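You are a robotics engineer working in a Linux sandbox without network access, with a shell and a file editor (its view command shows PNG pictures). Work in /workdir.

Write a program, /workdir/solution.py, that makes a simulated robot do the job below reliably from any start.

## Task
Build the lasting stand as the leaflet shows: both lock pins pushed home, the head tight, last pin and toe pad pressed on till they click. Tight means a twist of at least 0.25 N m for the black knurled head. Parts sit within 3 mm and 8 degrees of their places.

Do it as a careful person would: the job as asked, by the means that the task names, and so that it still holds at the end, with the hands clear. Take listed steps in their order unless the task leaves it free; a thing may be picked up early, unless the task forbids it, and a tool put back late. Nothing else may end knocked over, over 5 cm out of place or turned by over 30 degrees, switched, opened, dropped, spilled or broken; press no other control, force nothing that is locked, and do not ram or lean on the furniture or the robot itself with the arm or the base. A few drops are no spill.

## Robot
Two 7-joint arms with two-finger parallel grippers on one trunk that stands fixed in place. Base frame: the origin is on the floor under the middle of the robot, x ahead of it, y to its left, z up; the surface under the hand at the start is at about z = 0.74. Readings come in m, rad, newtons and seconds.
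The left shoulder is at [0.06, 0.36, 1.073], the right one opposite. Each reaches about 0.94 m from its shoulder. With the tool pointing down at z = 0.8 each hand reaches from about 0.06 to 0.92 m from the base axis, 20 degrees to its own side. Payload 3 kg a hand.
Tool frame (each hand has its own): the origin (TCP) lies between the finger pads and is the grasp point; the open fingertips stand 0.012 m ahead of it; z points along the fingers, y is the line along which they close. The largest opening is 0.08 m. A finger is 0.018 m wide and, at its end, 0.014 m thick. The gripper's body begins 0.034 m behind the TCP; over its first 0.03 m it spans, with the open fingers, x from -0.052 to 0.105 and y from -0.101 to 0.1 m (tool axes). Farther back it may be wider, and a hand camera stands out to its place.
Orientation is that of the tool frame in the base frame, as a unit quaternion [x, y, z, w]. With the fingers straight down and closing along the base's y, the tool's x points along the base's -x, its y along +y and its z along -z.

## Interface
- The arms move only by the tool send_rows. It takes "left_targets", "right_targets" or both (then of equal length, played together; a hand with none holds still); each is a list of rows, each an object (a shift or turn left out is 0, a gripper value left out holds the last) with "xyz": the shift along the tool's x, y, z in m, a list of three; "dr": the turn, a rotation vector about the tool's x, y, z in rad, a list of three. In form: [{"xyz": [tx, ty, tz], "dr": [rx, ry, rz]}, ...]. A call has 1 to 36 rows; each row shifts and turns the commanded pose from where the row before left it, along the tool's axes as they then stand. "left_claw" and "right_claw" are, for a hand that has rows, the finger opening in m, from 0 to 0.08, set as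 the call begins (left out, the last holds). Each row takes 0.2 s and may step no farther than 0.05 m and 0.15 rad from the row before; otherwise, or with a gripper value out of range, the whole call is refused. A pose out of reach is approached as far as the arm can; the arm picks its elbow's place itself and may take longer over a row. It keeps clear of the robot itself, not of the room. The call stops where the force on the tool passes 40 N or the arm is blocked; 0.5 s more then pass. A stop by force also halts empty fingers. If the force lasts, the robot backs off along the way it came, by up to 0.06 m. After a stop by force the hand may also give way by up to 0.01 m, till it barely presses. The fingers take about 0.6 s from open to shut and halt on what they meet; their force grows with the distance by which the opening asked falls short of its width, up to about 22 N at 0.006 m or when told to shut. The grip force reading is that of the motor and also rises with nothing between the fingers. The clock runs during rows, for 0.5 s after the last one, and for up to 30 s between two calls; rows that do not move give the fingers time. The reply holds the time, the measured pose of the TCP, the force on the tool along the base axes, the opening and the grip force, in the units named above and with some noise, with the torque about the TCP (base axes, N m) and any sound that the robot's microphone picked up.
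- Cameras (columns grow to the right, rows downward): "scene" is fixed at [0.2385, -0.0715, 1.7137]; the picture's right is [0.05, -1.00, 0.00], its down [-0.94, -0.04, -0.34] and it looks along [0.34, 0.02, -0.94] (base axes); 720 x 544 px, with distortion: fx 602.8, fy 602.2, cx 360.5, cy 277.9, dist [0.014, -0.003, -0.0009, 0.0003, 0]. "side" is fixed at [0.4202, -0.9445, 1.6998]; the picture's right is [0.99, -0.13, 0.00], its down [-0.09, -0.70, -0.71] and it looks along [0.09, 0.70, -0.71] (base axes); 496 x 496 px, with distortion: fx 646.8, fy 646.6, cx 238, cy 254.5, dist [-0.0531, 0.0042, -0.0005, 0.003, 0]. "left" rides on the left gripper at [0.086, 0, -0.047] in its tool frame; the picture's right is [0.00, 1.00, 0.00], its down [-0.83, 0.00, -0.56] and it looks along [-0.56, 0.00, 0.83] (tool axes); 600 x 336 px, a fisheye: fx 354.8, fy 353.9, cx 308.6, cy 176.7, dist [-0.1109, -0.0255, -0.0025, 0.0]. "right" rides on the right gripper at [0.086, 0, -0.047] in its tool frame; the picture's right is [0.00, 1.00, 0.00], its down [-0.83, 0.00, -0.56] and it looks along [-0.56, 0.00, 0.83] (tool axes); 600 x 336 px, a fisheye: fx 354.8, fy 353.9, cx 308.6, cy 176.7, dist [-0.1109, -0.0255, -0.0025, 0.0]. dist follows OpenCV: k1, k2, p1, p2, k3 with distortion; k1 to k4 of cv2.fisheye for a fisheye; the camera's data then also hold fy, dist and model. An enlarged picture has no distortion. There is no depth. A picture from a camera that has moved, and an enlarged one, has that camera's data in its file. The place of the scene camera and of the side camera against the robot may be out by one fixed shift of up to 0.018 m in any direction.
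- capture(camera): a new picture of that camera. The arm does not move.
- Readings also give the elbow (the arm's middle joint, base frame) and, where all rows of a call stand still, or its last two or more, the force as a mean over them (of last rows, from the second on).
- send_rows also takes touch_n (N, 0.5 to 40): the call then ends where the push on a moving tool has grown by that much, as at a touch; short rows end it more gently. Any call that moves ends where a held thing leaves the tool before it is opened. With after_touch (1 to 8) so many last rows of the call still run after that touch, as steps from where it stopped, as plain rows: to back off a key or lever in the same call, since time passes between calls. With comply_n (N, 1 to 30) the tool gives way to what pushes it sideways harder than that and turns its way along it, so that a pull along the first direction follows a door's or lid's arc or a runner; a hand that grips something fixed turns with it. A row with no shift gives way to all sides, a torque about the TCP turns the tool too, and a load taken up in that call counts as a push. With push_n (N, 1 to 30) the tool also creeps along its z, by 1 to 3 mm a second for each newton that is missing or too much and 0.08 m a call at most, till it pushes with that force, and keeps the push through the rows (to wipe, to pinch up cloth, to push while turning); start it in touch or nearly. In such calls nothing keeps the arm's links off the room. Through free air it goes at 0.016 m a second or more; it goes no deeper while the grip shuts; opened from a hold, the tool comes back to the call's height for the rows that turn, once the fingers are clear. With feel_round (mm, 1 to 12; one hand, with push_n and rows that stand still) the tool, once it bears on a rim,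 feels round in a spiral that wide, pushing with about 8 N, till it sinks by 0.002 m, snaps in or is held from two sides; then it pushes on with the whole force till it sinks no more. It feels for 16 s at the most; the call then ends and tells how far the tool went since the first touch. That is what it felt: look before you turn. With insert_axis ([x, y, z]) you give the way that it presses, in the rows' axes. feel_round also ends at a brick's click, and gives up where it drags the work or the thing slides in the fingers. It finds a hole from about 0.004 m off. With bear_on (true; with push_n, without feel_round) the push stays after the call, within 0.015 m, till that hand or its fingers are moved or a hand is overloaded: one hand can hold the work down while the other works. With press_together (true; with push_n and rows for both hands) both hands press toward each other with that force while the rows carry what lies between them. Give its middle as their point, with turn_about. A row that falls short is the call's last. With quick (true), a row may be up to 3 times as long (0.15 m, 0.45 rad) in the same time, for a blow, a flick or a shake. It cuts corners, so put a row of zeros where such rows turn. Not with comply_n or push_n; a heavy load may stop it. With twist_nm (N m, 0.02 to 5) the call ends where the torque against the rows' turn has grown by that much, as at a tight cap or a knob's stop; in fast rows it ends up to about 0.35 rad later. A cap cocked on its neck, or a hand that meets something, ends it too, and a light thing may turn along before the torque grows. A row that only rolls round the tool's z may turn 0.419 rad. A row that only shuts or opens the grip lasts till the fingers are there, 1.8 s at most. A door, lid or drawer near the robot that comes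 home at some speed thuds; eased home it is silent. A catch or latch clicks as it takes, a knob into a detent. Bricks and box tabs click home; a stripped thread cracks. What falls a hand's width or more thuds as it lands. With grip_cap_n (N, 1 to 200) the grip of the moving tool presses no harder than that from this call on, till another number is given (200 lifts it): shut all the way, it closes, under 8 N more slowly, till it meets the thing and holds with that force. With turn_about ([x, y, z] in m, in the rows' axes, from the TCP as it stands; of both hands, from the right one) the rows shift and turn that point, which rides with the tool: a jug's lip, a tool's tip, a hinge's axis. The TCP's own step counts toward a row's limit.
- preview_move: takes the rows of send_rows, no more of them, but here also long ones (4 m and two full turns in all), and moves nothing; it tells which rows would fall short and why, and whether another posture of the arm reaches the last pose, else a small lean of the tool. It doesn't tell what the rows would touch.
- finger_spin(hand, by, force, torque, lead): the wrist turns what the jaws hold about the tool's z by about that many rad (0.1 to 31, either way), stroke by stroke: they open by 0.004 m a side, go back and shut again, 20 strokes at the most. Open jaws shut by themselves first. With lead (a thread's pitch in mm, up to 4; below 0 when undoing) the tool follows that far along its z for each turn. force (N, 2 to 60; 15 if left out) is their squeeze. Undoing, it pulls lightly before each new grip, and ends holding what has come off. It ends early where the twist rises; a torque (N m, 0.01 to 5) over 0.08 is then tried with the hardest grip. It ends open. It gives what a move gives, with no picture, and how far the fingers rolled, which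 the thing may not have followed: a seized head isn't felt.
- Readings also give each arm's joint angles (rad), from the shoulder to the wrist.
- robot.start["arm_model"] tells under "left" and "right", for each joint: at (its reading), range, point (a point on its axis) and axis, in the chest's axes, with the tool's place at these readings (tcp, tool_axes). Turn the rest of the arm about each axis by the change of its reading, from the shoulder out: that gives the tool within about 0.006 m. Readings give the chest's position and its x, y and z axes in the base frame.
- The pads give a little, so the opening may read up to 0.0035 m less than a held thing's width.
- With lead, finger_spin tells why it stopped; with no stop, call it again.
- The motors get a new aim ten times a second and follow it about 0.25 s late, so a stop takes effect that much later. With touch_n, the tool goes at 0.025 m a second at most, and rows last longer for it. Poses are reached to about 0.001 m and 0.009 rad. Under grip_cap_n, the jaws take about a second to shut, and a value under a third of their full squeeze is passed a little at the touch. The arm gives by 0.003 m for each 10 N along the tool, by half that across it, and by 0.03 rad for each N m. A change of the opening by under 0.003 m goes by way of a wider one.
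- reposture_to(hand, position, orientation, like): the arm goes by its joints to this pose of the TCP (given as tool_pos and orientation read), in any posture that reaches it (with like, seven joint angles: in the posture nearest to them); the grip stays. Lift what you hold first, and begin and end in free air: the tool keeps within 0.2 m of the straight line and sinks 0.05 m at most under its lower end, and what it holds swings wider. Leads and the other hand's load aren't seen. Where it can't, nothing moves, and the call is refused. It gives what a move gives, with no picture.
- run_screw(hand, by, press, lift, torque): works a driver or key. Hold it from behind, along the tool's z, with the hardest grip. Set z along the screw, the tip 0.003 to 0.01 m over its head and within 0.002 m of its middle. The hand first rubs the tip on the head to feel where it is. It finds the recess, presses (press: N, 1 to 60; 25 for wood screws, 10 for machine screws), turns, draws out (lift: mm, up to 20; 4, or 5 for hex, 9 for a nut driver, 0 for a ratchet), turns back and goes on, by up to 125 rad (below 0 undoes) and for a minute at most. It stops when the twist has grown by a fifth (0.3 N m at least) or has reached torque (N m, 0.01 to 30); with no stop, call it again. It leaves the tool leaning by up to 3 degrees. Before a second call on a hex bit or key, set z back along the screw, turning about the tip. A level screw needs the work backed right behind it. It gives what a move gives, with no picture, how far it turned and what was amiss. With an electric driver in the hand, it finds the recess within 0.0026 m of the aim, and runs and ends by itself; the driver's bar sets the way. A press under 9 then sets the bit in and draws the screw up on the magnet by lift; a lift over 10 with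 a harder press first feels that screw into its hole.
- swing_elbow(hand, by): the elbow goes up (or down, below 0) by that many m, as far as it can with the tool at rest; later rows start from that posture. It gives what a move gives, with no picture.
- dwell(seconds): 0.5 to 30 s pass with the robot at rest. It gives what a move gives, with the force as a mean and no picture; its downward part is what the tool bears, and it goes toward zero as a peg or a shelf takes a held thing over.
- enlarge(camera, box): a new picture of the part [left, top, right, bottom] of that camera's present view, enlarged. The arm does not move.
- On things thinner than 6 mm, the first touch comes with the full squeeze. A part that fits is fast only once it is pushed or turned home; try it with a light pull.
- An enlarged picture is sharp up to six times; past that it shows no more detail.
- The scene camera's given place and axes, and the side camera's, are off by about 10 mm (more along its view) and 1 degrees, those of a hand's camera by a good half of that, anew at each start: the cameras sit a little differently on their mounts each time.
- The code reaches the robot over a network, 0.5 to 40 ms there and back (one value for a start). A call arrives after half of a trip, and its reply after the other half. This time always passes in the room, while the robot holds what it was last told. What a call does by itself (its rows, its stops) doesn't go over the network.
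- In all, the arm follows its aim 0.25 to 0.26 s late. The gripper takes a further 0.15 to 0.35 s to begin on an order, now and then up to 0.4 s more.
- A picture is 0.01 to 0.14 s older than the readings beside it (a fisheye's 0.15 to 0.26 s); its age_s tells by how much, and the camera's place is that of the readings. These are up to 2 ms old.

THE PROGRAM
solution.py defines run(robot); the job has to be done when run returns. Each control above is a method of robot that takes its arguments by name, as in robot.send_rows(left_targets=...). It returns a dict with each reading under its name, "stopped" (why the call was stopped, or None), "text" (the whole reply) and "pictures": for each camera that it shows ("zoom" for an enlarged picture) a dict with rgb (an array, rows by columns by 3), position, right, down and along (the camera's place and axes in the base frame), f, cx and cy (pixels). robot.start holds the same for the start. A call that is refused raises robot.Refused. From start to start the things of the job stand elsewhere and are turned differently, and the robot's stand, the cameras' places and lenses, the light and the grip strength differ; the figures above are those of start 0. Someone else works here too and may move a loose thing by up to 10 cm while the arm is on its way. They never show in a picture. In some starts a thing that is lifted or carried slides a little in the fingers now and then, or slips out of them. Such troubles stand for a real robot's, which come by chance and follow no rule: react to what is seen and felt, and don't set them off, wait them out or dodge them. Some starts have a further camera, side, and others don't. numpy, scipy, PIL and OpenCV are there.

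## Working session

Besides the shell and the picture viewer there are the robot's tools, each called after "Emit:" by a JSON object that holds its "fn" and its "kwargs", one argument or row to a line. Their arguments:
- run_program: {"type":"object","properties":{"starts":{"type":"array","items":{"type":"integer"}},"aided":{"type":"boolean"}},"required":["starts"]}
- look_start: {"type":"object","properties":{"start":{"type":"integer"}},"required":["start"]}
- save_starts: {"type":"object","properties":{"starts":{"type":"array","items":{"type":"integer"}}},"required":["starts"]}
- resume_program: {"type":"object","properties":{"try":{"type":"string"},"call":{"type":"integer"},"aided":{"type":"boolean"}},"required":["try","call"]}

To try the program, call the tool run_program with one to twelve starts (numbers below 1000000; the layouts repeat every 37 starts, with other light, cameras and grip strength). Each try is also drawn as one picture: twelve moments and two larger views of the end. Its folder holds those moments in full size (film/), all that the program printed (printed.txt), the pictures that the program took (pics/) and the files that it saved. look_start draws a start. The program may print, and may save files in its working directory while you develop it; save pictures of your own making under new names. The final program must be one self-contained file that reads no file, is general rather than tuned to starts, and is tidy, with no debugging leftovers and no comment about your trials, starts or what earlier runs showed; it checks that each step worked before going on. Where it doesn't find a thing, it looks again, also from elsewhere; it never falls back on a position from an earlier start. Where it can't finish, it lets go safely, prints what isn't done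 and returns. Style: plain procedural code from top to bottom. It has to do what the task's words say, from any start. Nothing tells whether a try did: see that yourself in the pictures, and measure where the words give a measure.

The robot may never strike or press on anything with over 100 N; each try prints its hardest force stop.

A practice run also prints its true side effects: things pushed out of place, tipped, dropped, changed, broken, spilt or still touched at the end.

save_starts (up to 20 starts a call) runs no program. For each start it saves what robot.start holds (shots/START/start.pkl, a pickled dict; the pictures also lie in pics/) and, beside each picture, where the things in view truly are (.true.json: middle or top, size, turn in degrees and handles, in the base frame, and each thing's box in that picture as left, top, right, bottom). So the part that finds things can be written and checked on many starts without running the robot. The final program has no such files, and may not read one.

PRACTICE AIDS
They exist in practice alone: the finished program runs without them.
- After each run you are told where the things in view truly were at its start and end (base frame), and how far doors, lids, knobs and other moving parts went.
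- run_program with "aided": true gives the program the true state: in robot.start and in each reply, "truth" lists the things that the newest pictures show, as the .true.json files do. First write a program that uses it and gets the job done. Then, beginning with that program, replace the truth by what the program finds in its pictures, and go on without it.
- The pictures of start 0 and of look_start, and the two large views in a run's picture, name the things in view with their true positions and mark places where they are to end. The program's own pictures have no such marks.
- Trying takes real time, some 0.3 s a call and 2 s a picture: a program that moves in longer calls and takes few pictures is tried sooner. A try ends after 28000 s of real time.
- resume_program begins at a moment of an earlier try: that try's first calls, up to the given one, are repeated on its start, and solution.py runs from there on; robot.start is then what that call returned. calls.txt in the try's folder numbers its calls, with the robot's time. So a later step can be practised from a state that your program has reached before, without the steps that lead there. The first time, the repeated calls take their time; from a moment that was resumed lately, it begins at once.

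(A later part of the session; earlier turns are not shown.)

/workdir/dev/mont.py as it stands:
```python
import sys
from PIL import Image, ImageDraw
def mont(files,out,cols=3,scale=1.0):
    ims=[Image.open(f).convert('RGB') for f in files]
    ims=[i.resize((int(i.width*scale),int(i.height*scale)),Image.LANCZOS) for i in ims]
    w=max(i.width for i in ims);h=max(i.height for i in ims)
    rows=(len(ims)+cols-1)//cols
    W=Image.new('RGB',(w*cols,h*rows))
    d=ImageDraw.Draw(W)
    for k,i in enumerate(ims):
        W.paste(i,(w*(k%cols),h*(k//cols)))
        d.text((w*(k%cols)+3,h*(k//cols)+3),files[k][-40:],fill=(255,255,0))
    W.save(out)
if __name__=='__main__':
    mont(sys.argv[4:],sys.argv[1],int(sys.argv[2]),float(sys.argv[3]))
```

```bash
cd /workdir; python3 dev/lg.py 029
```

```text
== 029_start116 
49 column left [0 0 109] w18 -0>-0:91 90[52.7 1.2 0.4]|92 90[43.1 0.3 0.4]|l 6 |88 92[0.2 2 1.8]|HOME column [0.1 0.6 0.5] 88|
142 red pin left [0 -10.4 18] w22 -30>-30:84 85[45.4 0.9 0.3]|83 84[35.8 0.2 0.4]|l 4 |78 87[0.8 2.2 1.7]|R [0.7 0.8 1.8] 85|
191 holder right [0 29.2 15] w24 6>5:88 70[71.8 1.3 1]|87 78[45.3 0.7 0.2]|r 3 |84 77[9.9 0.5 0.4]|r sank|80 61[0.7 4.1 2.8]|HOME holder [1.8 3.3 5.5] 85|NOT R [2.5 7 2.4] 38|
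249 red pin left [0 -10.4 18] w22 -34>-30:l 4 |PRESS True|R [0.6 1.2 2.4] 80|
280 ring left [0 0 15] w40 0>-0:87 81[53.5 0.2 0.8]|88 82[27 0.3 0.2]|87 85[-0.1 0.4 0.5]|HOME ring [1.7 0.4 4.2] 88|R [0.6 1.2 2.5] 81|
322 arm left [0 -36 16] w22 -17>-10:91 74[50.7 1.4 0.5]|91 78[22.4 0.3 0.3]|l 3 |91 75[0.8 0.7 0.3]|HOME arm [2.2 0.2 3.9] 92|NOT R [2.1 1.6 3.4] 81|
368 red pin left [0 -4.5 21.3] w22 -44>-35:l 4 |PRESS True|R [0.9 1.7 3.4] 81|
398 head right [0 0 19] w37 1>-1:86 59[20.4 2 0.7]|86 63[8.8 2.2 0.2]|84 65[7.7 0.9 0.2]|r 4 |86 65[5.4 0.6 0.2]|r sank|85 69[-0.2 1 1]|finger r None op 57.9 18.33|finger r None op 57.9 15.88|finger r TIGHT op 57.5 5.58|HOME head [0.9 1.5 1.1] 85|R [1.1 1.6 3.2] 82|
625 last pin right [0 0 36] w10 -0>-2:85 88[21.9 1.9 1.1]|83 87[12 0.4 0.9]|r 5 |81 85[6.5 0.5 0.7]|r 20 snap|80 87[0.2 0.2 0.8]|HOME last pin [0.1 0.3 1.2] 88|R [1.2 1.6 3.3] 81|
673 post right [0 0 68] w14 1>-2:89 93[50.1 1.7 1.4]|88 92[39.2 0.4 0.3]|r 5 |82 91[-0.5 0.5 1]|HOME post [0.1 0.7 0.7] 88|R [1.2 1.5 3.2] 82|
721 white pin right [0 8.5 15.1] w22 20>20:travel False right [0.2 0.3 -0.8] joints [-0.3 0.3 0.5 2.8 0.6 -0.3 -3.6] dev [-0.3 0 0.4 -0 0.6 -0 -0.5]|pick False 68|
745 white pin left [0 6.9 17.8] w22 40>38:86 93[36.2 0.7 2.9]|85 93[26 0.2 0.7]|l 2.00 |74 82[-1.6 4.5 0.4]|W [1.5 0.7 3.2] 80|R [1.2 1.6 3.2] 81|
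789 pad right [0 1 14.9] w30 14>-10:84 88[21.5 0.7 1.5]|79 89[10.4 0.2 0.9]|r 5 snap|76 85[-0.2 0.4 3.3]|HOME pad [-0.8 0.1 0.2] 88|R [1.2 1.7 3.4] 81|W [1.5 0.7 3.5] 80|
== 029_start117 
49 head left DOWN [0 -1 18.8] w37 20>20:85 off|l 3 |
139 column left [-2.3 0 108.7] w18 -15>-15:89 89[56.4 0.9 0.4]|87 89[43.5 1 0.3]|87 90[43.7 0.2 0.2]|l 6 |88 90[39.2 1.1 0.4]|l None|85 90[0.7 0.6 0.4]|HOME column [0.4 0.5 0.6] 86|
216 red pin left DOWN [0 -3 12] w22 1>0:83 off|l 3 |
256 red pin right [0 -7.4 17.2] w22 -35>-35:66 79[48.6 1.5 1.5]|76 78[36.2 1.3 0.2]|76 78[36.2 0.3 0.5]|r 4 |76 78[31.4 0.7 0.4]|r sank|77 77[0.2 1.9 3.2]|R [1 1.3 2.3] 84|
307 holder left [0 29.4 18] w24 -5>-5:88 82[72.9 2.7 1.2]|87 78[44.2 0.1 0.6]|l 3 |88 77[39.2 0.2 0.7]|l sank|87 82[0.5 0.6 1.2]|HOME holder [1.7 0.3 4.7] 88|R [1 1.3 2.3] 82|
355 ring left [0 1.6 14.9] w40 14>-10:l SLIP|travel False left [68.1 220.4 -127.8] joints [0 0.9 -0.1 1.4 0.4 0.9 -0.3] dev [-0.2 0.3 -0.2 -0.2 0.2 -0.2 1.7]|inspect ring 23 [69 219 52]|
386 ring left [0 0 15] w40 -0>-0:85 81[51.7 1.1 0.7]|84 82[27.3 0.9 0.4]|84 79[0.5 0.7 0.3]|HOME ring [1.6 0.2 3.9] 83|R [1.1 1 2.2] 83|
435 arm left DOWN [10.4 -150 38] w34 -30>60:79 off|l 3 |
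494 arm left [0 -37.5 17.4] w22 5>5:75 73[50 3 1.3]|76 74[22.1 1 0.1]|76 75[23.5 0.5 0.2]|l 3 |77 76[0.8 1.3 0.2]|HOME arm [2.5 0.3 4.1] 93|R [1.1 1.5 3.1] 82|
545 head left [0 0 19] w37 -0>1:81 69[21.2 1.7 0.7]|80 67[7.7 0.3 0.3]|l 4 |79 69[5.8 0.6 0.2]|l None|79 74[0.3 2 1]|finger l None op 56.6 17.98|finger l None op 55.6 15.71|finger l the force on the tool passed its limit at 40 N (the readings are from after the stop) op 36.9 00|finger l TIGHT op 56.5 4.80|HOME head [0.7 0.5 0.3] 83|R [1.5 1.3 2.7] 81|
798 last pin right [0 2.5 38.4] w10 -25>-25:84 83[21.8 2.4 0.7]|83 83[11.5 0.1 0.3]|r 5 |81 81[6.5 0.2 0.2]|r 20 None snap|84 83[0 0.2 0.3]|HOME last pin [-0.1 0.1 0.4] 89|R [1.6 1.5 2.8] 80|
849 post right [0 0 68] w14 -0>-0:87 92[49.9 2.1 0.8]|86 91[39.3 1.7 0.9]|86 91[38.7 0.6 0.2]|r 5 |78 90[1.4 1.1 1.6]|HOME post [0 0.7 0.5] 88|R [1.6 1.6 3.2] 81|
903 white pin right [0 11.6 15.1] w22 15>15:79 91[37.1 2.9 1.1]|75 91[27.8 4.2 0.1]|75 91[28.3 0.8 0.3]|r 2.00 |74 90[26.5 0.8 0.8]|73 91[25.2 0.7 0.4]|r 2.10 |71 91[24.9 0.7 0.5]|73 89[26.3 1.5 0.7]|74 89[25.1 0.9 0.7]|r 2.20 |73 87[25.6 2.7 0.5]|74 87[27.4 3.7 0.3]|72 89[26.5 0.9 0.5]|r 2.30 |73 88[23.8 7.4 1]|76 86[28.8 4.8 0.3]|75 87[27.8 1 1.1]|r 2.40 |74 88[25.1 1.2 1.4]|74 88[24.7 0.7 0.6]|r 2.50 |73 86[25.9 0.5 0.2]|73 85[25.8 0.5 0.2]|r 2.60 |72 86[25.2 0.7 0.4]|73 87[25.1 0.2 0.6]|r 2.70 |75 87[24.9 0.1 0.5]|SLIDE FAILED white pin|73 off|r 3 |PUT ASIDE white pin|
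1003 white pin left [0 5.4 14.5] w22 25>25:83 90[36.3 1.5 0.9]|80 89[25.8 2.3 1.5]|79 87[26.6 0.6 0.2]|l 2.00 |79 90[21.6 1.1 0.3]|78 88[26 0.6 0.3]|l 2.10 |78 92[21.9 1.3 0.2]|79 88[26.3 0.2 0.4]|l 2.20 |79 91[20.1 1.2 0.7]|72 89[25.5 0.4 0.4]|l 2.30 |77 91[23.1 1.2 0.2]|79 89[25.7 0.9 0.5]|l 2.40 |76 91[20 1 0.7]|66 88[24.8 0.9 0.5]|l 2.50 |71 89[17.3 5.4 0.6]|49 89[26.1 1.2 1.4]|51 90[26.4 0.3 1.2]|l 2.60 |82 90[23.4 5.2 1.1]|78 86[27.2 1.5 1.4]|78 88[26.8 0.6 0.6]|l 2.70 |73 93[6 4.8 0.6]|NOT W [2.7 1 3.7] 80|
1109 white pin left [0 10.9 17.1] w22 29>25:l 2 |PRESS True|W [1 1 3.7] 80|R [1.7 1.7 3.4] 80|
1134 pad right [0 5.2 16.4] w30 -14>-35:83 83[23.3 5.3 1.1]|81 89[11.5 0.7 2.1]|81 88[10.8 0.6 0.7]|r 5 |81 88[8 0.9 0.7]|r None|80 88[8.1 1.9 1.2]|79 89[10.1 2.4 1.4]|80 88[11.1 1 0.3]|r 7 |79 90[8 0.8 0.8]|r None|79 89[7.8 2.5 1.9]|80 89[7.9 1.8 1.7]|83 85[10.1 4 2.3]|79 87[11.1 0.5 0.4]|r 9 snap|79 85[0.1 1.5 1.5]|HOME pad [-0.6 0.1 3] 87|R [1.8 1.7 3.4] 80|W [1.6 1.3 4] 76|
== 029_start120 
50 column right [0 0 109] w18 -0>0:88 92[53.3 2.8 0.9]|88 91[43.1 0.2 0.4]|r 6 |89 88[0.9 0.7 0.8]|HOME column [-0 0.5 0.7] 87|
157 red pin left [0 -11.5 22.9] w22 -25>-25:85 86[47.5 2.8 0.3]|84 86[35.7 0.5 0.4]|l 4 |79 87[0.5 0.4 0.5]|R [0.9 1.2 2.3] 85|
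210 holder left DOWN [0 66 14] w56 0>0:81 off|l 3 |
256 holder right [0 29.2 15] w24 5>5:88 70[73.6 1 0.6]|86 78[44.4 0.4 0.6]|r 3 |85 77[0.8 0.7 1]|HOME holder [1.6 0.4 4.7] 89|R [1 1.2 2.3] 83|
303 ring left [0 -0.8 15] w40 6>5:87 82[54.4 0.6 0.7]|87 83[26.9 0.4 0.1]|87 85[-0.4 0.3 0.6]|l the force on the tool passed its limit at 40 N (the readings are from after the stop); the commanded pose is now the mea|HOME ring [1.7 0.6 4.4] 89|NOT R [4.7 1 2.8] 84|
348 red pin right [0 7.1 26.1] w22 49>45:r 4 |PRESS True|R [0.6 1.4 2.7] 81|
381 arm right [0 -34.2 17.7] w22 20>20:93 77[49.6 1.4 0.8]|92 73[22.3 0.3 0.5]|r 3 |91 71[17.3 0.6 0.4]|r sank|91 63[1.6 1.3 1.3]|HOME arm [1.3 0.4 3.9] 82|R [0.8 1.4 2.9] 81|
430 head right [0 0 16] w37 24>-0:84 67[19.1 1.3 0.2]|84 68[9 0.9 0.4]|r 4 |84 67[0.1 0.7 0.7]|finger r None op 57.2 19.02|finger r None op 56.7 15.53|finger r TIGHT op 55.7 3.65|HOME head [0.9 1.8 0.5] 87|R [0.9 1.5 2.9] 81|
661 last pin right [0 0.3 36] w10 -4>-6:83 86[21.5 1.6 0.3]|81 85[12 0.8 0.1]|r 5 |80 83[6.6 0.1 0.3]|r 20 None snap|78 83[0 0.9 1.6]|69 84[-0.3 4.8 6.4]|r 24 |76 86[-0 3.8 4.3]|76 84[0.6 3.1 1.2]|r 28 |74 84[0.5 2.6 0.5]|74 83[0.3 2.4 1.1]|r 32 |67 82[0.3 1.9 1.7]|SLIDE FAILED last pin|NOT HOME last pin [0.2 0.2 0.8] 90|
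742 last pin right [0 0 36] w10 1>-2:83 84[0.2 0.1 1.1]|r 18 |82 84[0.1 0 0.2]|r 20 |83 85[0 0.1 0.2]|r 22 |84 83[0.1 0.1 0.7]|83 82[0 0 0]|82 84[0.1 0.1 0.4]|r 28 |82 83[0.1 0.3 1.2]|81 84[0.1 0.3 0.5]|r 32 |80 84[0.1 0.2 0.5]|SLIDE FAILED last pin|NOT HOME last pin [0.3 0.1 1.1] 86|
813 last pin right [0 0 36] w10 -1>-1:81 84[0.1 0.1 0]|r 18 |82 85[0.1 0.2 0.3]|r 20 |82 84[0.1 0.3 0.5]|80 84[0.1 0.2 0.2]|81 83[0.2 0.7 1.4]|r 26 |80 84[0.1 0.3 0.5]|82 84[0.1 0.3 0.5]|r 30 |80 84[0.2 0.2 0.6]|82 85[0.1 0.2 0.5]|SLIDE FAILED last pin|NOT HOME last pin [-0 0.1 0.2] 87|
883 last pin right [0 0 36] w10 -1>-1:82 83[0.2 0.2 0.3]|r 18 |81 83[0.2 0.2 0.6]|r 20 |82 83[0.2 0.4 0.9]|82 84[0.1 0.1 0.3]|80 84[0.3 0.9 1.6]|r 26 |80 84[0.2 0.3 0.9]|81 84[0.2 0.3 0.6]|r 30 |80 85[0.2 0.3 0.6]|81 85[0.1 0.1 0.4]|SLIDE FAILED last pin|NOT HOME last pin [0.2 0 1.2] 87|
953 last pin right [0 0 36] w10 -1>-2:84 84[0.1 0.2 0.4]|r 18 |85 83[0.1 0.1 0.6]|r 20 |84 84[0.1 0.2 0.5]|84 83[0 0.1 0.2]|79 83[0.1 0.2 0.4]|r 26 |82 84[0.1 0.2 0.6]|78 85[0.1 0.3 0.5]|r 30 |79 85[0.1 0.2 0.9]|79 85[0.1 0.3 0.4]|SLIDE FAILED last pin|NOT HOME last pin [0.8 1.9 5.2] 68|
1022 last pin right [0 0 36] w10 5>-1:86 83[0.1 0.1 0.3]|r 18 |86 82[0.1 0.1 0.5]|r 20 |85 82[0.1 0.2 0.6]|r 22 |85 82[0.1 0.2 0.9]|84 84[0.1 0.1 0.2]|81 84[0.1 0.1 0.1]|r 28 |84 84[0.1 0.2 0.5]|82 85[0.1 0.1 0.3]|r 32 |82 85[0.1 0.2 0.8]|SLIDE FAILED last pin|NOT HOME last pin [1.2 3.4 9.6] 67|
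1091 last pin right [0 0.3 36] w10 5>-7:86 83[0.2 0.2 0.5]|r 18 |86 84[0.2 0.2 0.4]|85 82[0.2 0.1 0.8]|83 83[0.1 0.2 0.3]|r 24 |84 83[0.1 0.2 0.6]|84 84[0.1 0.3 0.2]|r 28 |84 85[0.2 0.2 0.7]|84 85[0.1 0.2 0.4]|r 32 |83 84[0.2 0.3 0.8]|SLIDE FAILED last pin|NOT HOME last pin [0.1 0.1 0.4] 88|
1161 last pin left [0 0 36] w10 1>0:82 87[-0.1 0.5 0.3]|l 18 |82 87[-0 0.3 0.2]|l 20 |82 87[-0 0.4 0.3]|l 22 |81 87[-0 0.4 0.2]|81 85[-0.1 0.4 0.4]|l 26 |82 86[0.1 0.2 0.8]|81 87[-0 0.2 0.2]|l 30 |79 88[0 0.3 0.3]|78 87[0 0.2 0.6]|SLIDE FAILED last pin|NOT HOME last pin [-0.1 0.2 0.3] 88|
1235 last pin left [0 0 36] w10 1>-1:79 86[0.1 0.3 0.8]|l 18 |80 86[0.1 0.4 0.9]|l 20 |81 87[0.1 0.3 0.6]|l 22 |80 86[0.1 0.4 0.8]|81 88[0.1 0.5 1.2]|l 26 |79 87[0.2 0.4 0.6]|80 87[0.2 0.4 0.7]|l 30 |81 88[0.2 0.5 0.7]|82 87[0.2 0.5 0.5]|SLIDE FAILED last pin|NOT HOME last pin [-0 0.1 0.1] 88|
1307 last pin right [0 0 36] w10 -1>-1:83 83[0.2 0.6 1.1]|r 18 |82 85[0.2 0.1 0.7]|r 20 |82 83[0.2 0.4 1.1]|83 84[0.2 0.1 0.3]|80 83[0.1 0.3 0.4]|r 26 |81 84[0.1 0.2 0.3]|82 83[0.1 0.4 0.6]|r 30 |80 84[0.2 0.4 1]|81 85[0.2 0.3 0.3]|SLIDE FAILED last pin|NOT HOME last pin [-0.1 0.1 0.4] 89|
== 029_start121 
49 column left [0 0 109] w18 0>0:92 91[54 1.6 0.5]|91 91[43.2 0.8 0.3]|l 6 |87 93[0.3 0.5 0.6]|HOME column [-0.2 0.5 0.6] 89|
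157 red pin left [0 -10.4 18] w22 -30>-30:83 84[45.2 1.8 1]|76 83[35.8 2.1 2.2]|77 84[35.7 0.5 0.4]|l 4 |76 84[33.2 0.4 0.2]|l sank|79 85[0.6 1.1 0.9]|R [1 1.2 2.2] 86|
214 holder left [0 29.2 15] w24 5>5:91 80[72.7 2 0.4]|90 84[45.3 0.4 0.3]|l 3 |87 85[0.4 0.5 0.2]|HOME holder [1.7 0.4 4.7] 89|R [0.9 1 1.9] 83|
263 ring left [0 0 15] w40 1>-0:88 84[55.4 1.5 0.4]|86 84[26.5 0.4 0.4]|88 83[0 0.5 0.2]|HOME ring [1.5 0.1 3.4] 88|R [1 1.2 2.2] 83|
309 arm left [0 -37.6 14.8] w22 10>10:75 74[48.4 2.1 0.6]|74 77[23.2 0.4 0.3]|l 3 |75 76[17.1 0.6 0.5]|l sank|75 82[0.8 0.9 0.4]|HOME arm [2.3 0.4 3.8] 95|R [1.1 1.4 2.8] 84|
356 head right DOWN [0 2 26.1] w37 53>-40:79 off|r 3 |
406 head left [0 0 19] w37 -0>1:86 73[20.8 2.3 1]|85 72[8.8 0.9 0.2]|l 4 |86 72[-0 0.1 0.1]|finger l None op 57.5 17.98|finger l None op 55.5 15.88|finger l None op 55.5 15.71|finger l None op 57.7 12.57|finger l TIGHT op 57.6 7.82|HOME head [0.6 1.1 0.9] 83|R [1.7 1.5 3.1] 83|
773 last pin right [0 1.6 38.8] w10 -15>-15:84 86[22.2 2.1 1]|84 85[11.6 0.6 0.2]|r 5 |83 85[6.5 0.2 0.8]|r 20 None snap|82 84[0 0.4 0.8]|HOME last pin [-0.1 0.1 0.3] 89|R [1.7 1.8 3.5] 82|
824 post right [0 0 68] w14 -0>-1:90 90[49.1 1.4 1.4]|90 89[38.8 0.3 0.3]|r 5 |84 89[-0.1 0.9 0.7]|HOME post [0.1 0.5 0.3] 84|R [1.7 1.4 3.1] 82|
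869 white pin right [0 11.6 15.1] w22 15>15:74 83[40.8 8 5.2]|77 88[24.2 7.4 1.2]|74 88[27.9 1.6 0.4]|74 92[24.9 0.7 0.2]|r 2.00 |75 90[24.2 1.4 0.3]|74 88[26.3 0.8 0.3]|r 2.10 |75 89[23.1 1.1 0.4]|75 89[26.2 1.2 0.5]|73 90[26.5 0.6 0.5]|r 2.20 |63 91[13.5 5.5 0.8]|NOT W [11.9 1.6 9.6] 80|
934 white pin left [0 8.2 15.8] w22 34>25:l 2 |PRESS True|NOT W [9 1.6 7.8] 78|
962 white pin left [0 8.2 15.8] w22 32>25:l 2 |PRESS True|W [1.1 1.3 4.3] 80|R [1.7 1.7 3.4] 83|
992 pad right [0 0 15] w30 0>1:r SLIP thud|travel False right [-0.2 -0.6 4.6] joints [0.4 0.7 0.1 1.2 -0 1.2 0.5] dev [-0.1 -0 0.1 -0 -0.1 0 0]|inspect pad 32 [-1 -156 250]|NO PLAN pad|
== 029_start123 
50 column left [0 0 109] w18 -0>-0:87 92[54.2 1.7 0.9]|89 91[42.5 0.6 0.1]|l 6 |88 92[0.8 0.3 0.3]|HOME column [0 0.5 0.2] 84|
153 red pin left [0 -10.4 18] w22 -30>-30:80 84[49.2 2 0.7]|82 86[35.8 0.5 0.1]|l 4 |78 88[0.3 0.5 0.6]|R [1.4 1 2.5] 84|
207 holder left DOWN [0 -4.5 -3.3] w40 50>-62:56 off|l 3 |inspect holder 33 [-130 214 57]|
256 holder left DOWN [0 -2.5 4.3] w40 55>-62:87 off|l 3 |l None thud|
311 holder left [0 29.2 15] w24 5>5:86 75[73.1 0.3 0.8]|90 82[44.8 0.7 0.4]|l 3 |89 81[38.5 0.4 0.3]|l None|86 87[0.6 0.6 1.6]|HOME holder [1.6 0.3 4.9] 89|R [1.6 1.1 2.6] 82|
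383 ring right [0 -6 17.5] w40 50>50:88 77[53.4 5.8 0.8]|88 78[44.5 0 0.3]|90 74[26.9 0.5 0.6]|89 84[-0 0.4 0.3]|HOME ring [1.6 0.1 4.2] 88|R [1.6 1.1 2.7] 82|
439 arm left [0 -52.3 18.9] w22 30>30:74 78[49.2 0.5 0.6]|68 80[23.8 0.2 0.4]|l 3 |71 79[18.1 0.6 0.2]|l sank|69 73[3 1 3.5]|HOME arm [1.9 0.6 3.3] 95|R [1.6 1.2 2.8] 82|
498 head right [0 0 19] w37 1>0:85 71[18.7 1.5 0.3]|84 64[9.2 0.4 0.5]|r 4 |85 74[-0.2 0.5 0.5]|finger r None op 57.7 20.59|finger r None op 57.4 15.71|finger r TIGHT op 55.5 8.24|HOME head [0.2 0.4 0.5] 85|NOT R [1.9 1.1 2.7] 81|
739 red pin right [0 -6.9 17.8] w22 -44>-40:r 4 |PRESS True|R [0.7 0.8 2.1] 81|
769 last pin right [0 0 36] w10 -0>0:83 81[22 1 1.1]|84 83[12.7 0.5 0.2]|r 5 |80 82[6.4 0.2 1.5]|r 20 snap|81 81[-0.1 0.3 0.2]|HOME last pin [-0 0.1 0.7] 90|R [0.8 1 2.5] 80|
819 post left [0 0 68] w14 -0>-1:92 93[49.1 1.1 1.1]|93 92[38.9 0.3 0.6]|l 5 |85 93[-0.1 0.5 0.6]|HOME post [-0.2 0.7 1.3] 83|R [0.9 1.2 2.8] 80|
865 white pin left [0 10.4 18] w22 30>31:85 92[36.1 1.9 0.8]|85 92[26.7 0.7 0.3]|l 2.00 |73 88[9 1.1 1.8]|NOT W [9.4 1.1 6.7] 81|
917 white pin left [0 3.9 18.8] w22 28>21:l 2 |PRESS True|W [0.9 1.1 3.9] 79|R [0.9 1.3 3] 81|
950 pad left [0 0 15] w56 1>1:89 88[24.4 0.6 0.8]|90 90[11.5 1.2 0.8]|89 90[10.5 0.5 0.2]|l 5 snap|88 88[-0.4 0.2 1.1]|HOME pad [0.3 0.1 1.3] 85|R [1 1.2 2.9] 81|W [0.9 0.9 3.6] 78|
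== 029_start133 
49 ring left DOWN [0 5.1 16.9] w40 -25>-25:87 off|l 3 |
132 column left [0 0 109] w18 -0>0:92 89[53.8 2.3 0.7]|89 90[43.2 0.4 0.1]|l 6 |85 79[-0.1 0.5 0.9]|HOME column [0.8 0.8 0.2] 87|
190 red pin left [0 -7.4 17.2] w22 -35>-35:80 74[48.5 1.9 1.6]|79 80[35.6 2.6 2.5]|79 75[35.6 0.5 0.3]|l 4 |79 81[-0.2 0.8 0.7]|R [0.8 1 2.4] 85|
245 holder left [0 29.2 15] w24 5>4:89 71[73.2 0.7 0.7]|87 78[44.7 0.5 0.5]|l 3 |89 79[38.5 0.5 0.5]|l None|85 80[0.7 1 2]|HOME holder [1.5 0.5 4.3] 87|R [1.1 0.9 2.2] 83|
311 ring left [0 0 15] w40 1>1:86 83[54.9 0.9 1.1]|85 79[27 1.1 0.4]|85 80[26.9 0.4 0.3]|87 81[0 0.7 0.5]|HOME ring [1.7 0.5 4.4] 88|R [1.1 0.9 2.2] 84|
363 arm right [0 -38.7 15.8] w22 25>25:76 77[52.3 1.3 0.6]|75 75[22.2 0.5 0.5]|r 3 |74 74[1.1 0.4 0.3]|HOME arm [2.4 0.2 4.1] 95|R [1.1 1.2 2.8] 82|
413 head right DOWN [0 3.4 20.9] w37 55>-35:82 off|r 3 |
461 head left [0 0 19] w37 0>1:85 65[19.4 1.5 0.6]|85 64[8.9 1.3 0.1]|84 67[9 0.2 0.1]|l 4 |84 72[5.6 0.3 0.1]|l None|83 74[-0.1 1.5 0.4]|finger l None op 56.8 17.98|finger l None op 55.5 15.71|finger l TIGHT op 56.4 5.01|HOME head [0.7 0.7 0.5] 85|R [1.4 0.8 2] 83|
699 last pin right [0 2.1 38.6] w10 -20>-21:85 83[23.5 1.6 0.4]|82 82[12.2 0.5 1.2]|r 5 |81 81[6.5 0.7 0.7]|r 20 None snap|78 80[0.1 0.3 0.6]|HOME last pin [0 0.1 0.2] 87|R [1.4 0.7 2] 82|
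749 post right [-1.6 0 67.9] w14 -5>-5:88 94[51.4 1.1 1.2]|85 93[38.5 0.7 0.4]|r 5 |81 92[0.4 0.5 0.5]|HOME post [0.1 0.4 0.2] 89|R [1.5 0.6 2.2] 80|
797 white pin right [0 6.7 19.8] w22 21>20:83 92[38.1 1.3 1.1]|74 90[28.3 5 0.2]|75 91[27.7 0.1 0.9]|r 2.00 |66 90[26 0.9 0.6]|79 89[23.3 5.9 0.4]|75 91[29.6 5.3 1]|74 89[25.8 1.4 0.2]|75 90[26.5 1.6 0.2]|74 91[25.5 0.6 0.2]|r 2.10 |74 91[25.3 0.7 1.2]|76 91[25.4 0.1 0.7]|r 2.20 |73 91[25 0.2 0.6]|75 89[27.1 2.7 1.2]|63 92[26 0.7 1.3]|r 2.30 |63 92[25.8 0.5 0.8]|61 90[25.7 0.3 0.1]|r 2.40 |62 91[25.6 0.7 0.8]|62 89[26.1 0.2 0.7]|r 2.50 |62 89[26 0.9 1.8]|79 89[23.2 5 0.7]|74 87[28.9 3.6 1.6]|68 89[26.6 1.5 0.3]|61 89[27 0.6 0.3]|r 2.60 |61 87[25.6 0.7 0.5]|64 86[25.7 0.7 0.3]|r 2.70 |69 85[25.7 0.6 0.4]|SLIDE FAILED white pin|80 off|r 3 |PUT ASIDE white pin|
914 white pin left [0 8.2 15.8] w22 25>25:85 92[35.9 0.3 1.1]|75 88[27.8 3.3 0.4]|76 89[28.6 1.7 0.5]|75 88[26.3 1.4 0.9]|l 2.00 |75 88[26.5 1.1 1.1]|76 88[26.7 0.7 0.5]|l 2.10 |75 88[26.4 0.4 0.2]|76 88[26.6 0.2 0.2]|l 2.20 |77 88[26.6 0.3 0.1]|75 89[26.8 0.5 0.2]|l 2.30 |76 89[26.3 0.5 0.3]|75 90[27.2 1.3 0.3]|75 88[26.6 1.1 0.5]|l 2.40 |76 87[26.9 3.2 0.3]|75 89[26.6 1 0.5]|l 2.50 |75 90[26.8 1.3 0.5]|75 88[25.9 0.6 0.3]|l 2.60 |76 88[26.5 0.1 0.3]|75 89[26.6 0.4 0.4]|l 2.70 |76 88[26 0.2 0.3]|SLIDE FAILED white pin|80 off|l 3 |PUT ASIDE white pin|
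1012 white pin right [0 11.6 15.1] w22 15>15:77 90[37.7 4.1 0.5]|75 90[26.8 1 0.2]|75 89[26.1 0.9 0.4]|r 2.00 |76 89[25.1 0.7 0.5]|75 91[26.1 1.2 0.2]|77 88[25.9 1.7 0.8]|76 90[25.7 0.5 0.6]|r 2.10 |74 88[23.1 2 0.7]|76 89[25.8 0.1 0.8]|r 2.20 |74 91[25.4 1 0.9]|77 90[25.8 1.7 0.2]|77 88[26.7 0.5 0.4]|r 2.30 |77 90[25 1.3 0.4]|77 88[25.8 0.9 0.5]|r 2.40 |76 86[24.5 1.3 0.7]|76 90[27 2.4 0.6]|77 90[26.8 0.4 0.3]|r 2.50 |74 89[25.5 0.1 0.4]|75 89[25.2 0.7 0.2]|r 2.60 |75 89[25 0.8 0.2]|75 90[26 0.3 0.2]|r 2.70 |75 88[24.9 0.3 0.6]|SLIDE FAILED white pin|65 off|r 3 |PUT ASIDE white pin|
1108 white pin left [0 11.3 16.1] w22 20>20:84 92[37.7 0.7 0.4]|77 90[29.3 3.7 0.6]|76 90[26.6 0.2 0.5]|l 2.00 |75 90[26.6 0.1 0.2]|78 89[26.1 0.6 0.2]|l 2.10 |75 89[26.4 0.5 0.3]|77 89[26.3 0.5 0.1]|l 2.20 |76 89[25.8 1 0.2]|76 87[26.1 0.3 0.2]|l 2.30 |78 89[25.4 2 0.3]|77 88[26.8 0.4 0.2]|l 2.40 |74 89[26.8 0.3 0.5]|76 88[26.1 0.6 0.4]|l 2.50 |77 89[26.9 0.3 0.6]|74 89[26.5 0.5 0.1]|l 2.60 |74 89[26.9 0.1 0.1]|77 89[26.5 0.5 0.1]|l 2.70 |76 88[26.6 0.7 0.3]|SLIDE FAILED white pin|77 off|l 3 |PUT ASIDE white pin|
1198 white pin left [0 8.2 15.8] w22 27>25:83 90[38.3 0.8 0.7]|77 88[27.8 2.2 0.6]|78 88[25.7 0.4 0.3]|l 2.00 |75 89[24 3.9 0.3]|75 89[23.1 3.5 0.6]|76 89[22.6 2.6 2.2]|HELD? sh 31 26[25.3 2.8 0.6]|SLIDE FAILED white pin|78 off|l 3 |PUT ASIDE white pin|
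1270 white pin right [0 8.2 15.8] w22 25>25:86 92[36.7 0.5 0.2]|81 91[27.3 1.1 0.7]|81 90[26.4 0.8 0.4]|r 2.00 |71 89[16.9 0.7 1.1]|79 91[26.8 2.3 0.7]|74 90[25.5 0.9 0.2]|r 2.10 |74 89[21.7 0.4 0.4]|75 91[28.4 3.4 0.5]|72 87[24.9 4.7 0.3]|78 91[28.2 2.3 0.5]|72 88[25.4 2.8 0.2]|76 85[27 2.1 0.4]|76 89[25.8 0.8 0.4]|SLIDE FAILED white pin|80 off|r 3 |PUT ASIDE white pin|
1351 white pin right [0 -7.4 17.2] w22 -35>-35:82 92[35.2 0.5 1.1]|80 91[25.4 1.2 0.7]|81 91[26.9 0.9 0.3]|r 2.00 |80 93[20.6 0.9 0.2]|81 93[26.3 0.9 0.4]|r 2.10 |78 92[12.3 0.6 0.6]|NOT W [12.8 1.3 10.3] 81|
1403 white pin left [0 -7.4 17.2] w22 -46>-35:l 2 |PRESS True|NOT W [12.2 1.2 9] 82|
1436 white pin left [0 -7.4 17.2] w22 -44>-35:l 2 |PRESS True|W [1.1 0.7 3.2] 83|R [1.6 1.1 2.9] 83|
1473 pad right [0 0.8 18] w30 -5>-5:84 88[21.3 1.8 1.4]|84 90[11.9 0.5 0.5]|r 5 snap|83 87[0.1 0.1 0.2]|HOME pad [-0.4 0 1.2] 89|R [1.5 1.3 3] 83|W [1.1 0.9 3.4] 82|
```

```bash
cd /workdir/runs/029_start133; awk '$1>=797 && $1<=880' log.txt | cut -c1-200; ls | head -20; head -5 calls.txt; awk '$0 ~ /8[0-3][0-9]\./' calls.txt | cut -c1-260 | head -40
```

```text
  797 locate post [  -2 -152  176] z[0. 0. 1.] 0.84
  797 HOME post [0.1 0.4 0.2] 0.89 False real 1071
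  797 HOME red pin [1.5 0.6 2.2] 0.80 False real 1075
  797 locate white pin [-106 -306   11] z[ 0. -1. -0.] 0.72
  797 PLAN white pin right seat [ 0.   6.7 19.8] w22 21>20 [16. 16.]
  807      repost r  None F [ 0.2  0.1 -0.5] op 38.3 
  814   pick True 0.74 op 21.00
  820   held sh 0.83 0.92 slid [ 0.7  0.2 -1.1] [0.9 0.4 1.5] off [38.1  1.3  1.1] F [ 0.  -0.7 -0.3]
  824   held sh 0.74 0.90 slid [-1.4 -3.3 -0.7] [ 1.4 -0.   0.6] off [28.3  5.   0.2] F [0.6 0.4 0.2]
  826   held sh 0.75 0.91 slid [-0.7 -2.4 -0.9] [-1.6 -0.3  0.4] off [27.7  0.1  0.9] F [-0.5  0.5  0.4]
  827      send_r r 2.00 stopped in row 4 (right hand F [-0.3  0.2  0.1] op 21.0 
  827   held sh 0.66 0.90 slid [-0.1  0.2  0.3] [-0.1 -0.1 -0.7] off [26.   0.9  0.6] F [-0.3  0.2  0.1]
  832   held sh 0.79 0.89 slid [2.3 5.6 1.4] [ 1.1 -0.2  0. ] off [23.3  5.9  0.4] F [-0.4 -0.1 -0.6]
  838   held sh 0.75 0.91 slid [-1.2 -3.3 -0.6] [-1.4  0.3  0.3] off [29.6  5.3  1. ] F [-0.7  0.2  1. ]
  844   held sh 0.74 0.89 slid [0.2 0.1 0.1] [0.2 0.  0.4] off [25.8  1.4  0.2] F [-1.   0.9 -0.3]
  848   held sh 0.75 0.90 slid [-0.7 -1.9 -0.5] [-0.4  0.   0.2] off [26.5  1.6  0.2] F [-0.1 -0.2 -0.5]
  849   held sh 0.74 0.91 slid [0.2 0.5 0.6] [ 0.1 -0.   0.1] off [25.5  0.6  0.2] F [ 0.1 -0.6  0.1]
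  851      send_r r 2.10 stopped in row 3 (right hand F [-1.  -0.1 -0.6] op 21.0 
  851   held sh 0.74 0.91 slid [-0.2 -0.4 -0.7] [-0.8 -0.2  0.8] off [25.3  0.7  1.2] F [-1.  -0.1 -0.6]
  853   held sh 0.76 0.91 slid [0.2 0.4 0.1] [ 0.3  0.1 -0.9] off [25.4  0.1  0.7] F [-0.2 -0.5  0.4]
  854      send_r r 2.20 stopped in row 4 (right hand F [-0.6  0.4 -0.6] op 21.0 
  854   held sh 0.73 0.91 slid [0.  0.2 0.1] [-0.   0.   0.1] off [25.   0.2  0.6] F [-0.6  0.4 -0.6]
  859   held sh 0.75 0.89 slid [-0.4 -1.4 -0.4] [ 0.6 -0.1 -0.9] off [27.1  2.7  1.2] F [-0.2  0.   0.3]
  863   held sh 0.63 0.92 slid [-0.5  0.1  0.5] [2.1 0.3 2.4] off [26.   0.7  1.3] F [-0.2  0.2 -0.3]
  864      send_r r 2.30 stopped in row 2 (right hand F [ 0.2 -0.4 -0.6] op 21.0 
  864   held sh 0.63 0.92 slid [ 0.2 -0.3 -0.5] [-2.9 -0.4 -1.8] off [25.8  0.5  0.8] F [ 0.2 -0.4 -0.6]
  866   held sh 0.61 0.90 slid [0.1 0.2 0.1] [ 0.7  0.  -0. ] off [25.7  0.3  0.1] F [-0.3 -1.1 -0.7]
  868      send_r r 2.40 stopped in row 4 (right hand F [-0.1 -0.5  0.2] op 20.9 
  868   held sh 0.62 0.91 slid [0.  0.1 0. ] [0.2 0.1 0.6] off [25.6  0.7  0.8] F [-0.1 -0.5  0.2]
  869   held sh 0.62 0.89 slid [ 0.1 -0.1  0. ] [-0.4  0.1 -0.6] off [26.1  0.2  0.7] F [-0.4  0.3 -1. ]
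  871      send_r r 2.50 stopped in row 4 (right hand F [ 0.3  0.2 -0.3] op 20.9 
  871   held sh 0.62 0.89 slid [ 0.   0.  -0.1] [ 0.8  0.  -1.3] off [26.   0.9  1.8] F [ 0.3  0.2 -0.3]
  876   held sh 0.79 0.89 slid [1.8 5.8 1.7] [ 1.6 -0.1  0.2] off [23.2  5.   0.7] F [-0.7  0.1 -0.6]
calls.txt
film
film.png
log.txt
pics
printed.txt
solution.py
st_0049.pkl
st_0132.pkl
st_0190.pkl
st_0245.pkl
st_0311.pkl
st_0363.pkl
st_0413.pkl
st_0461.pkl
st_0699.pkl
st_0749.pkl
st_0797.pkl
st_0914.pkl
st_1012.pkl
1 10.3 s send_rows
2 13.7 s send_rows
3 13.7 s enlarge
4 18.3 s send_rows
5 18.3 s enlarge
503 800.1 s enlarge
504 800.2 s enlarge
505 800.3 s enlarge
506 800.4 s enlarge
507 800.5 s enlarge
508 800.5 s enlarge
509 805.7 s send_rows
510 807.4 s reposture_to
511 809.4 s send_rows
512 809.5 s enlarge
513 809.5 s enlarge
514 812.5 s send_rows
515 814.6 s send_rows
516 816.8 s send_rows
517 820.6 s send_rows
518 820.6 s enlarge
519 820.7 s enlarge
520 823.0 s send_rows
521 824.1 s send_rows
522 824.1 s enlarge
523 824.2 s enlarge
524 826.1 s send_rows
525 826.1 s enlarge
526 826.2 s enlarge
527 827.9 s send_rows
528 827.9 s enlarge
529 828.0 s enlarge
530 829.3 s send_rows
531 830.5 s send_rows
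532 831.6 s send_rows
533 832.7 s send_rows
534 832.8 s enlarge
535 832.8 s enlarge
536 835.3 s send_rows
537 836.6 s send_rows
538 837.8 s send_rows
539 838.9 s send_rows
540 838.9 s enlarge
541 839.0 s enlarge
```

```bash
cd /workdir/runs/029_start133; python3 ../../dev/mont.py /tmp/m.png 2 1 v_0820_whitepin.jpg v_0824_whitepin.jpg v_0826_whitepin.jpg v_0832_whitepin.jpg v_0838_whitepin.jpg v_0866_whitepin.jpg
```

```text
(no output)
```

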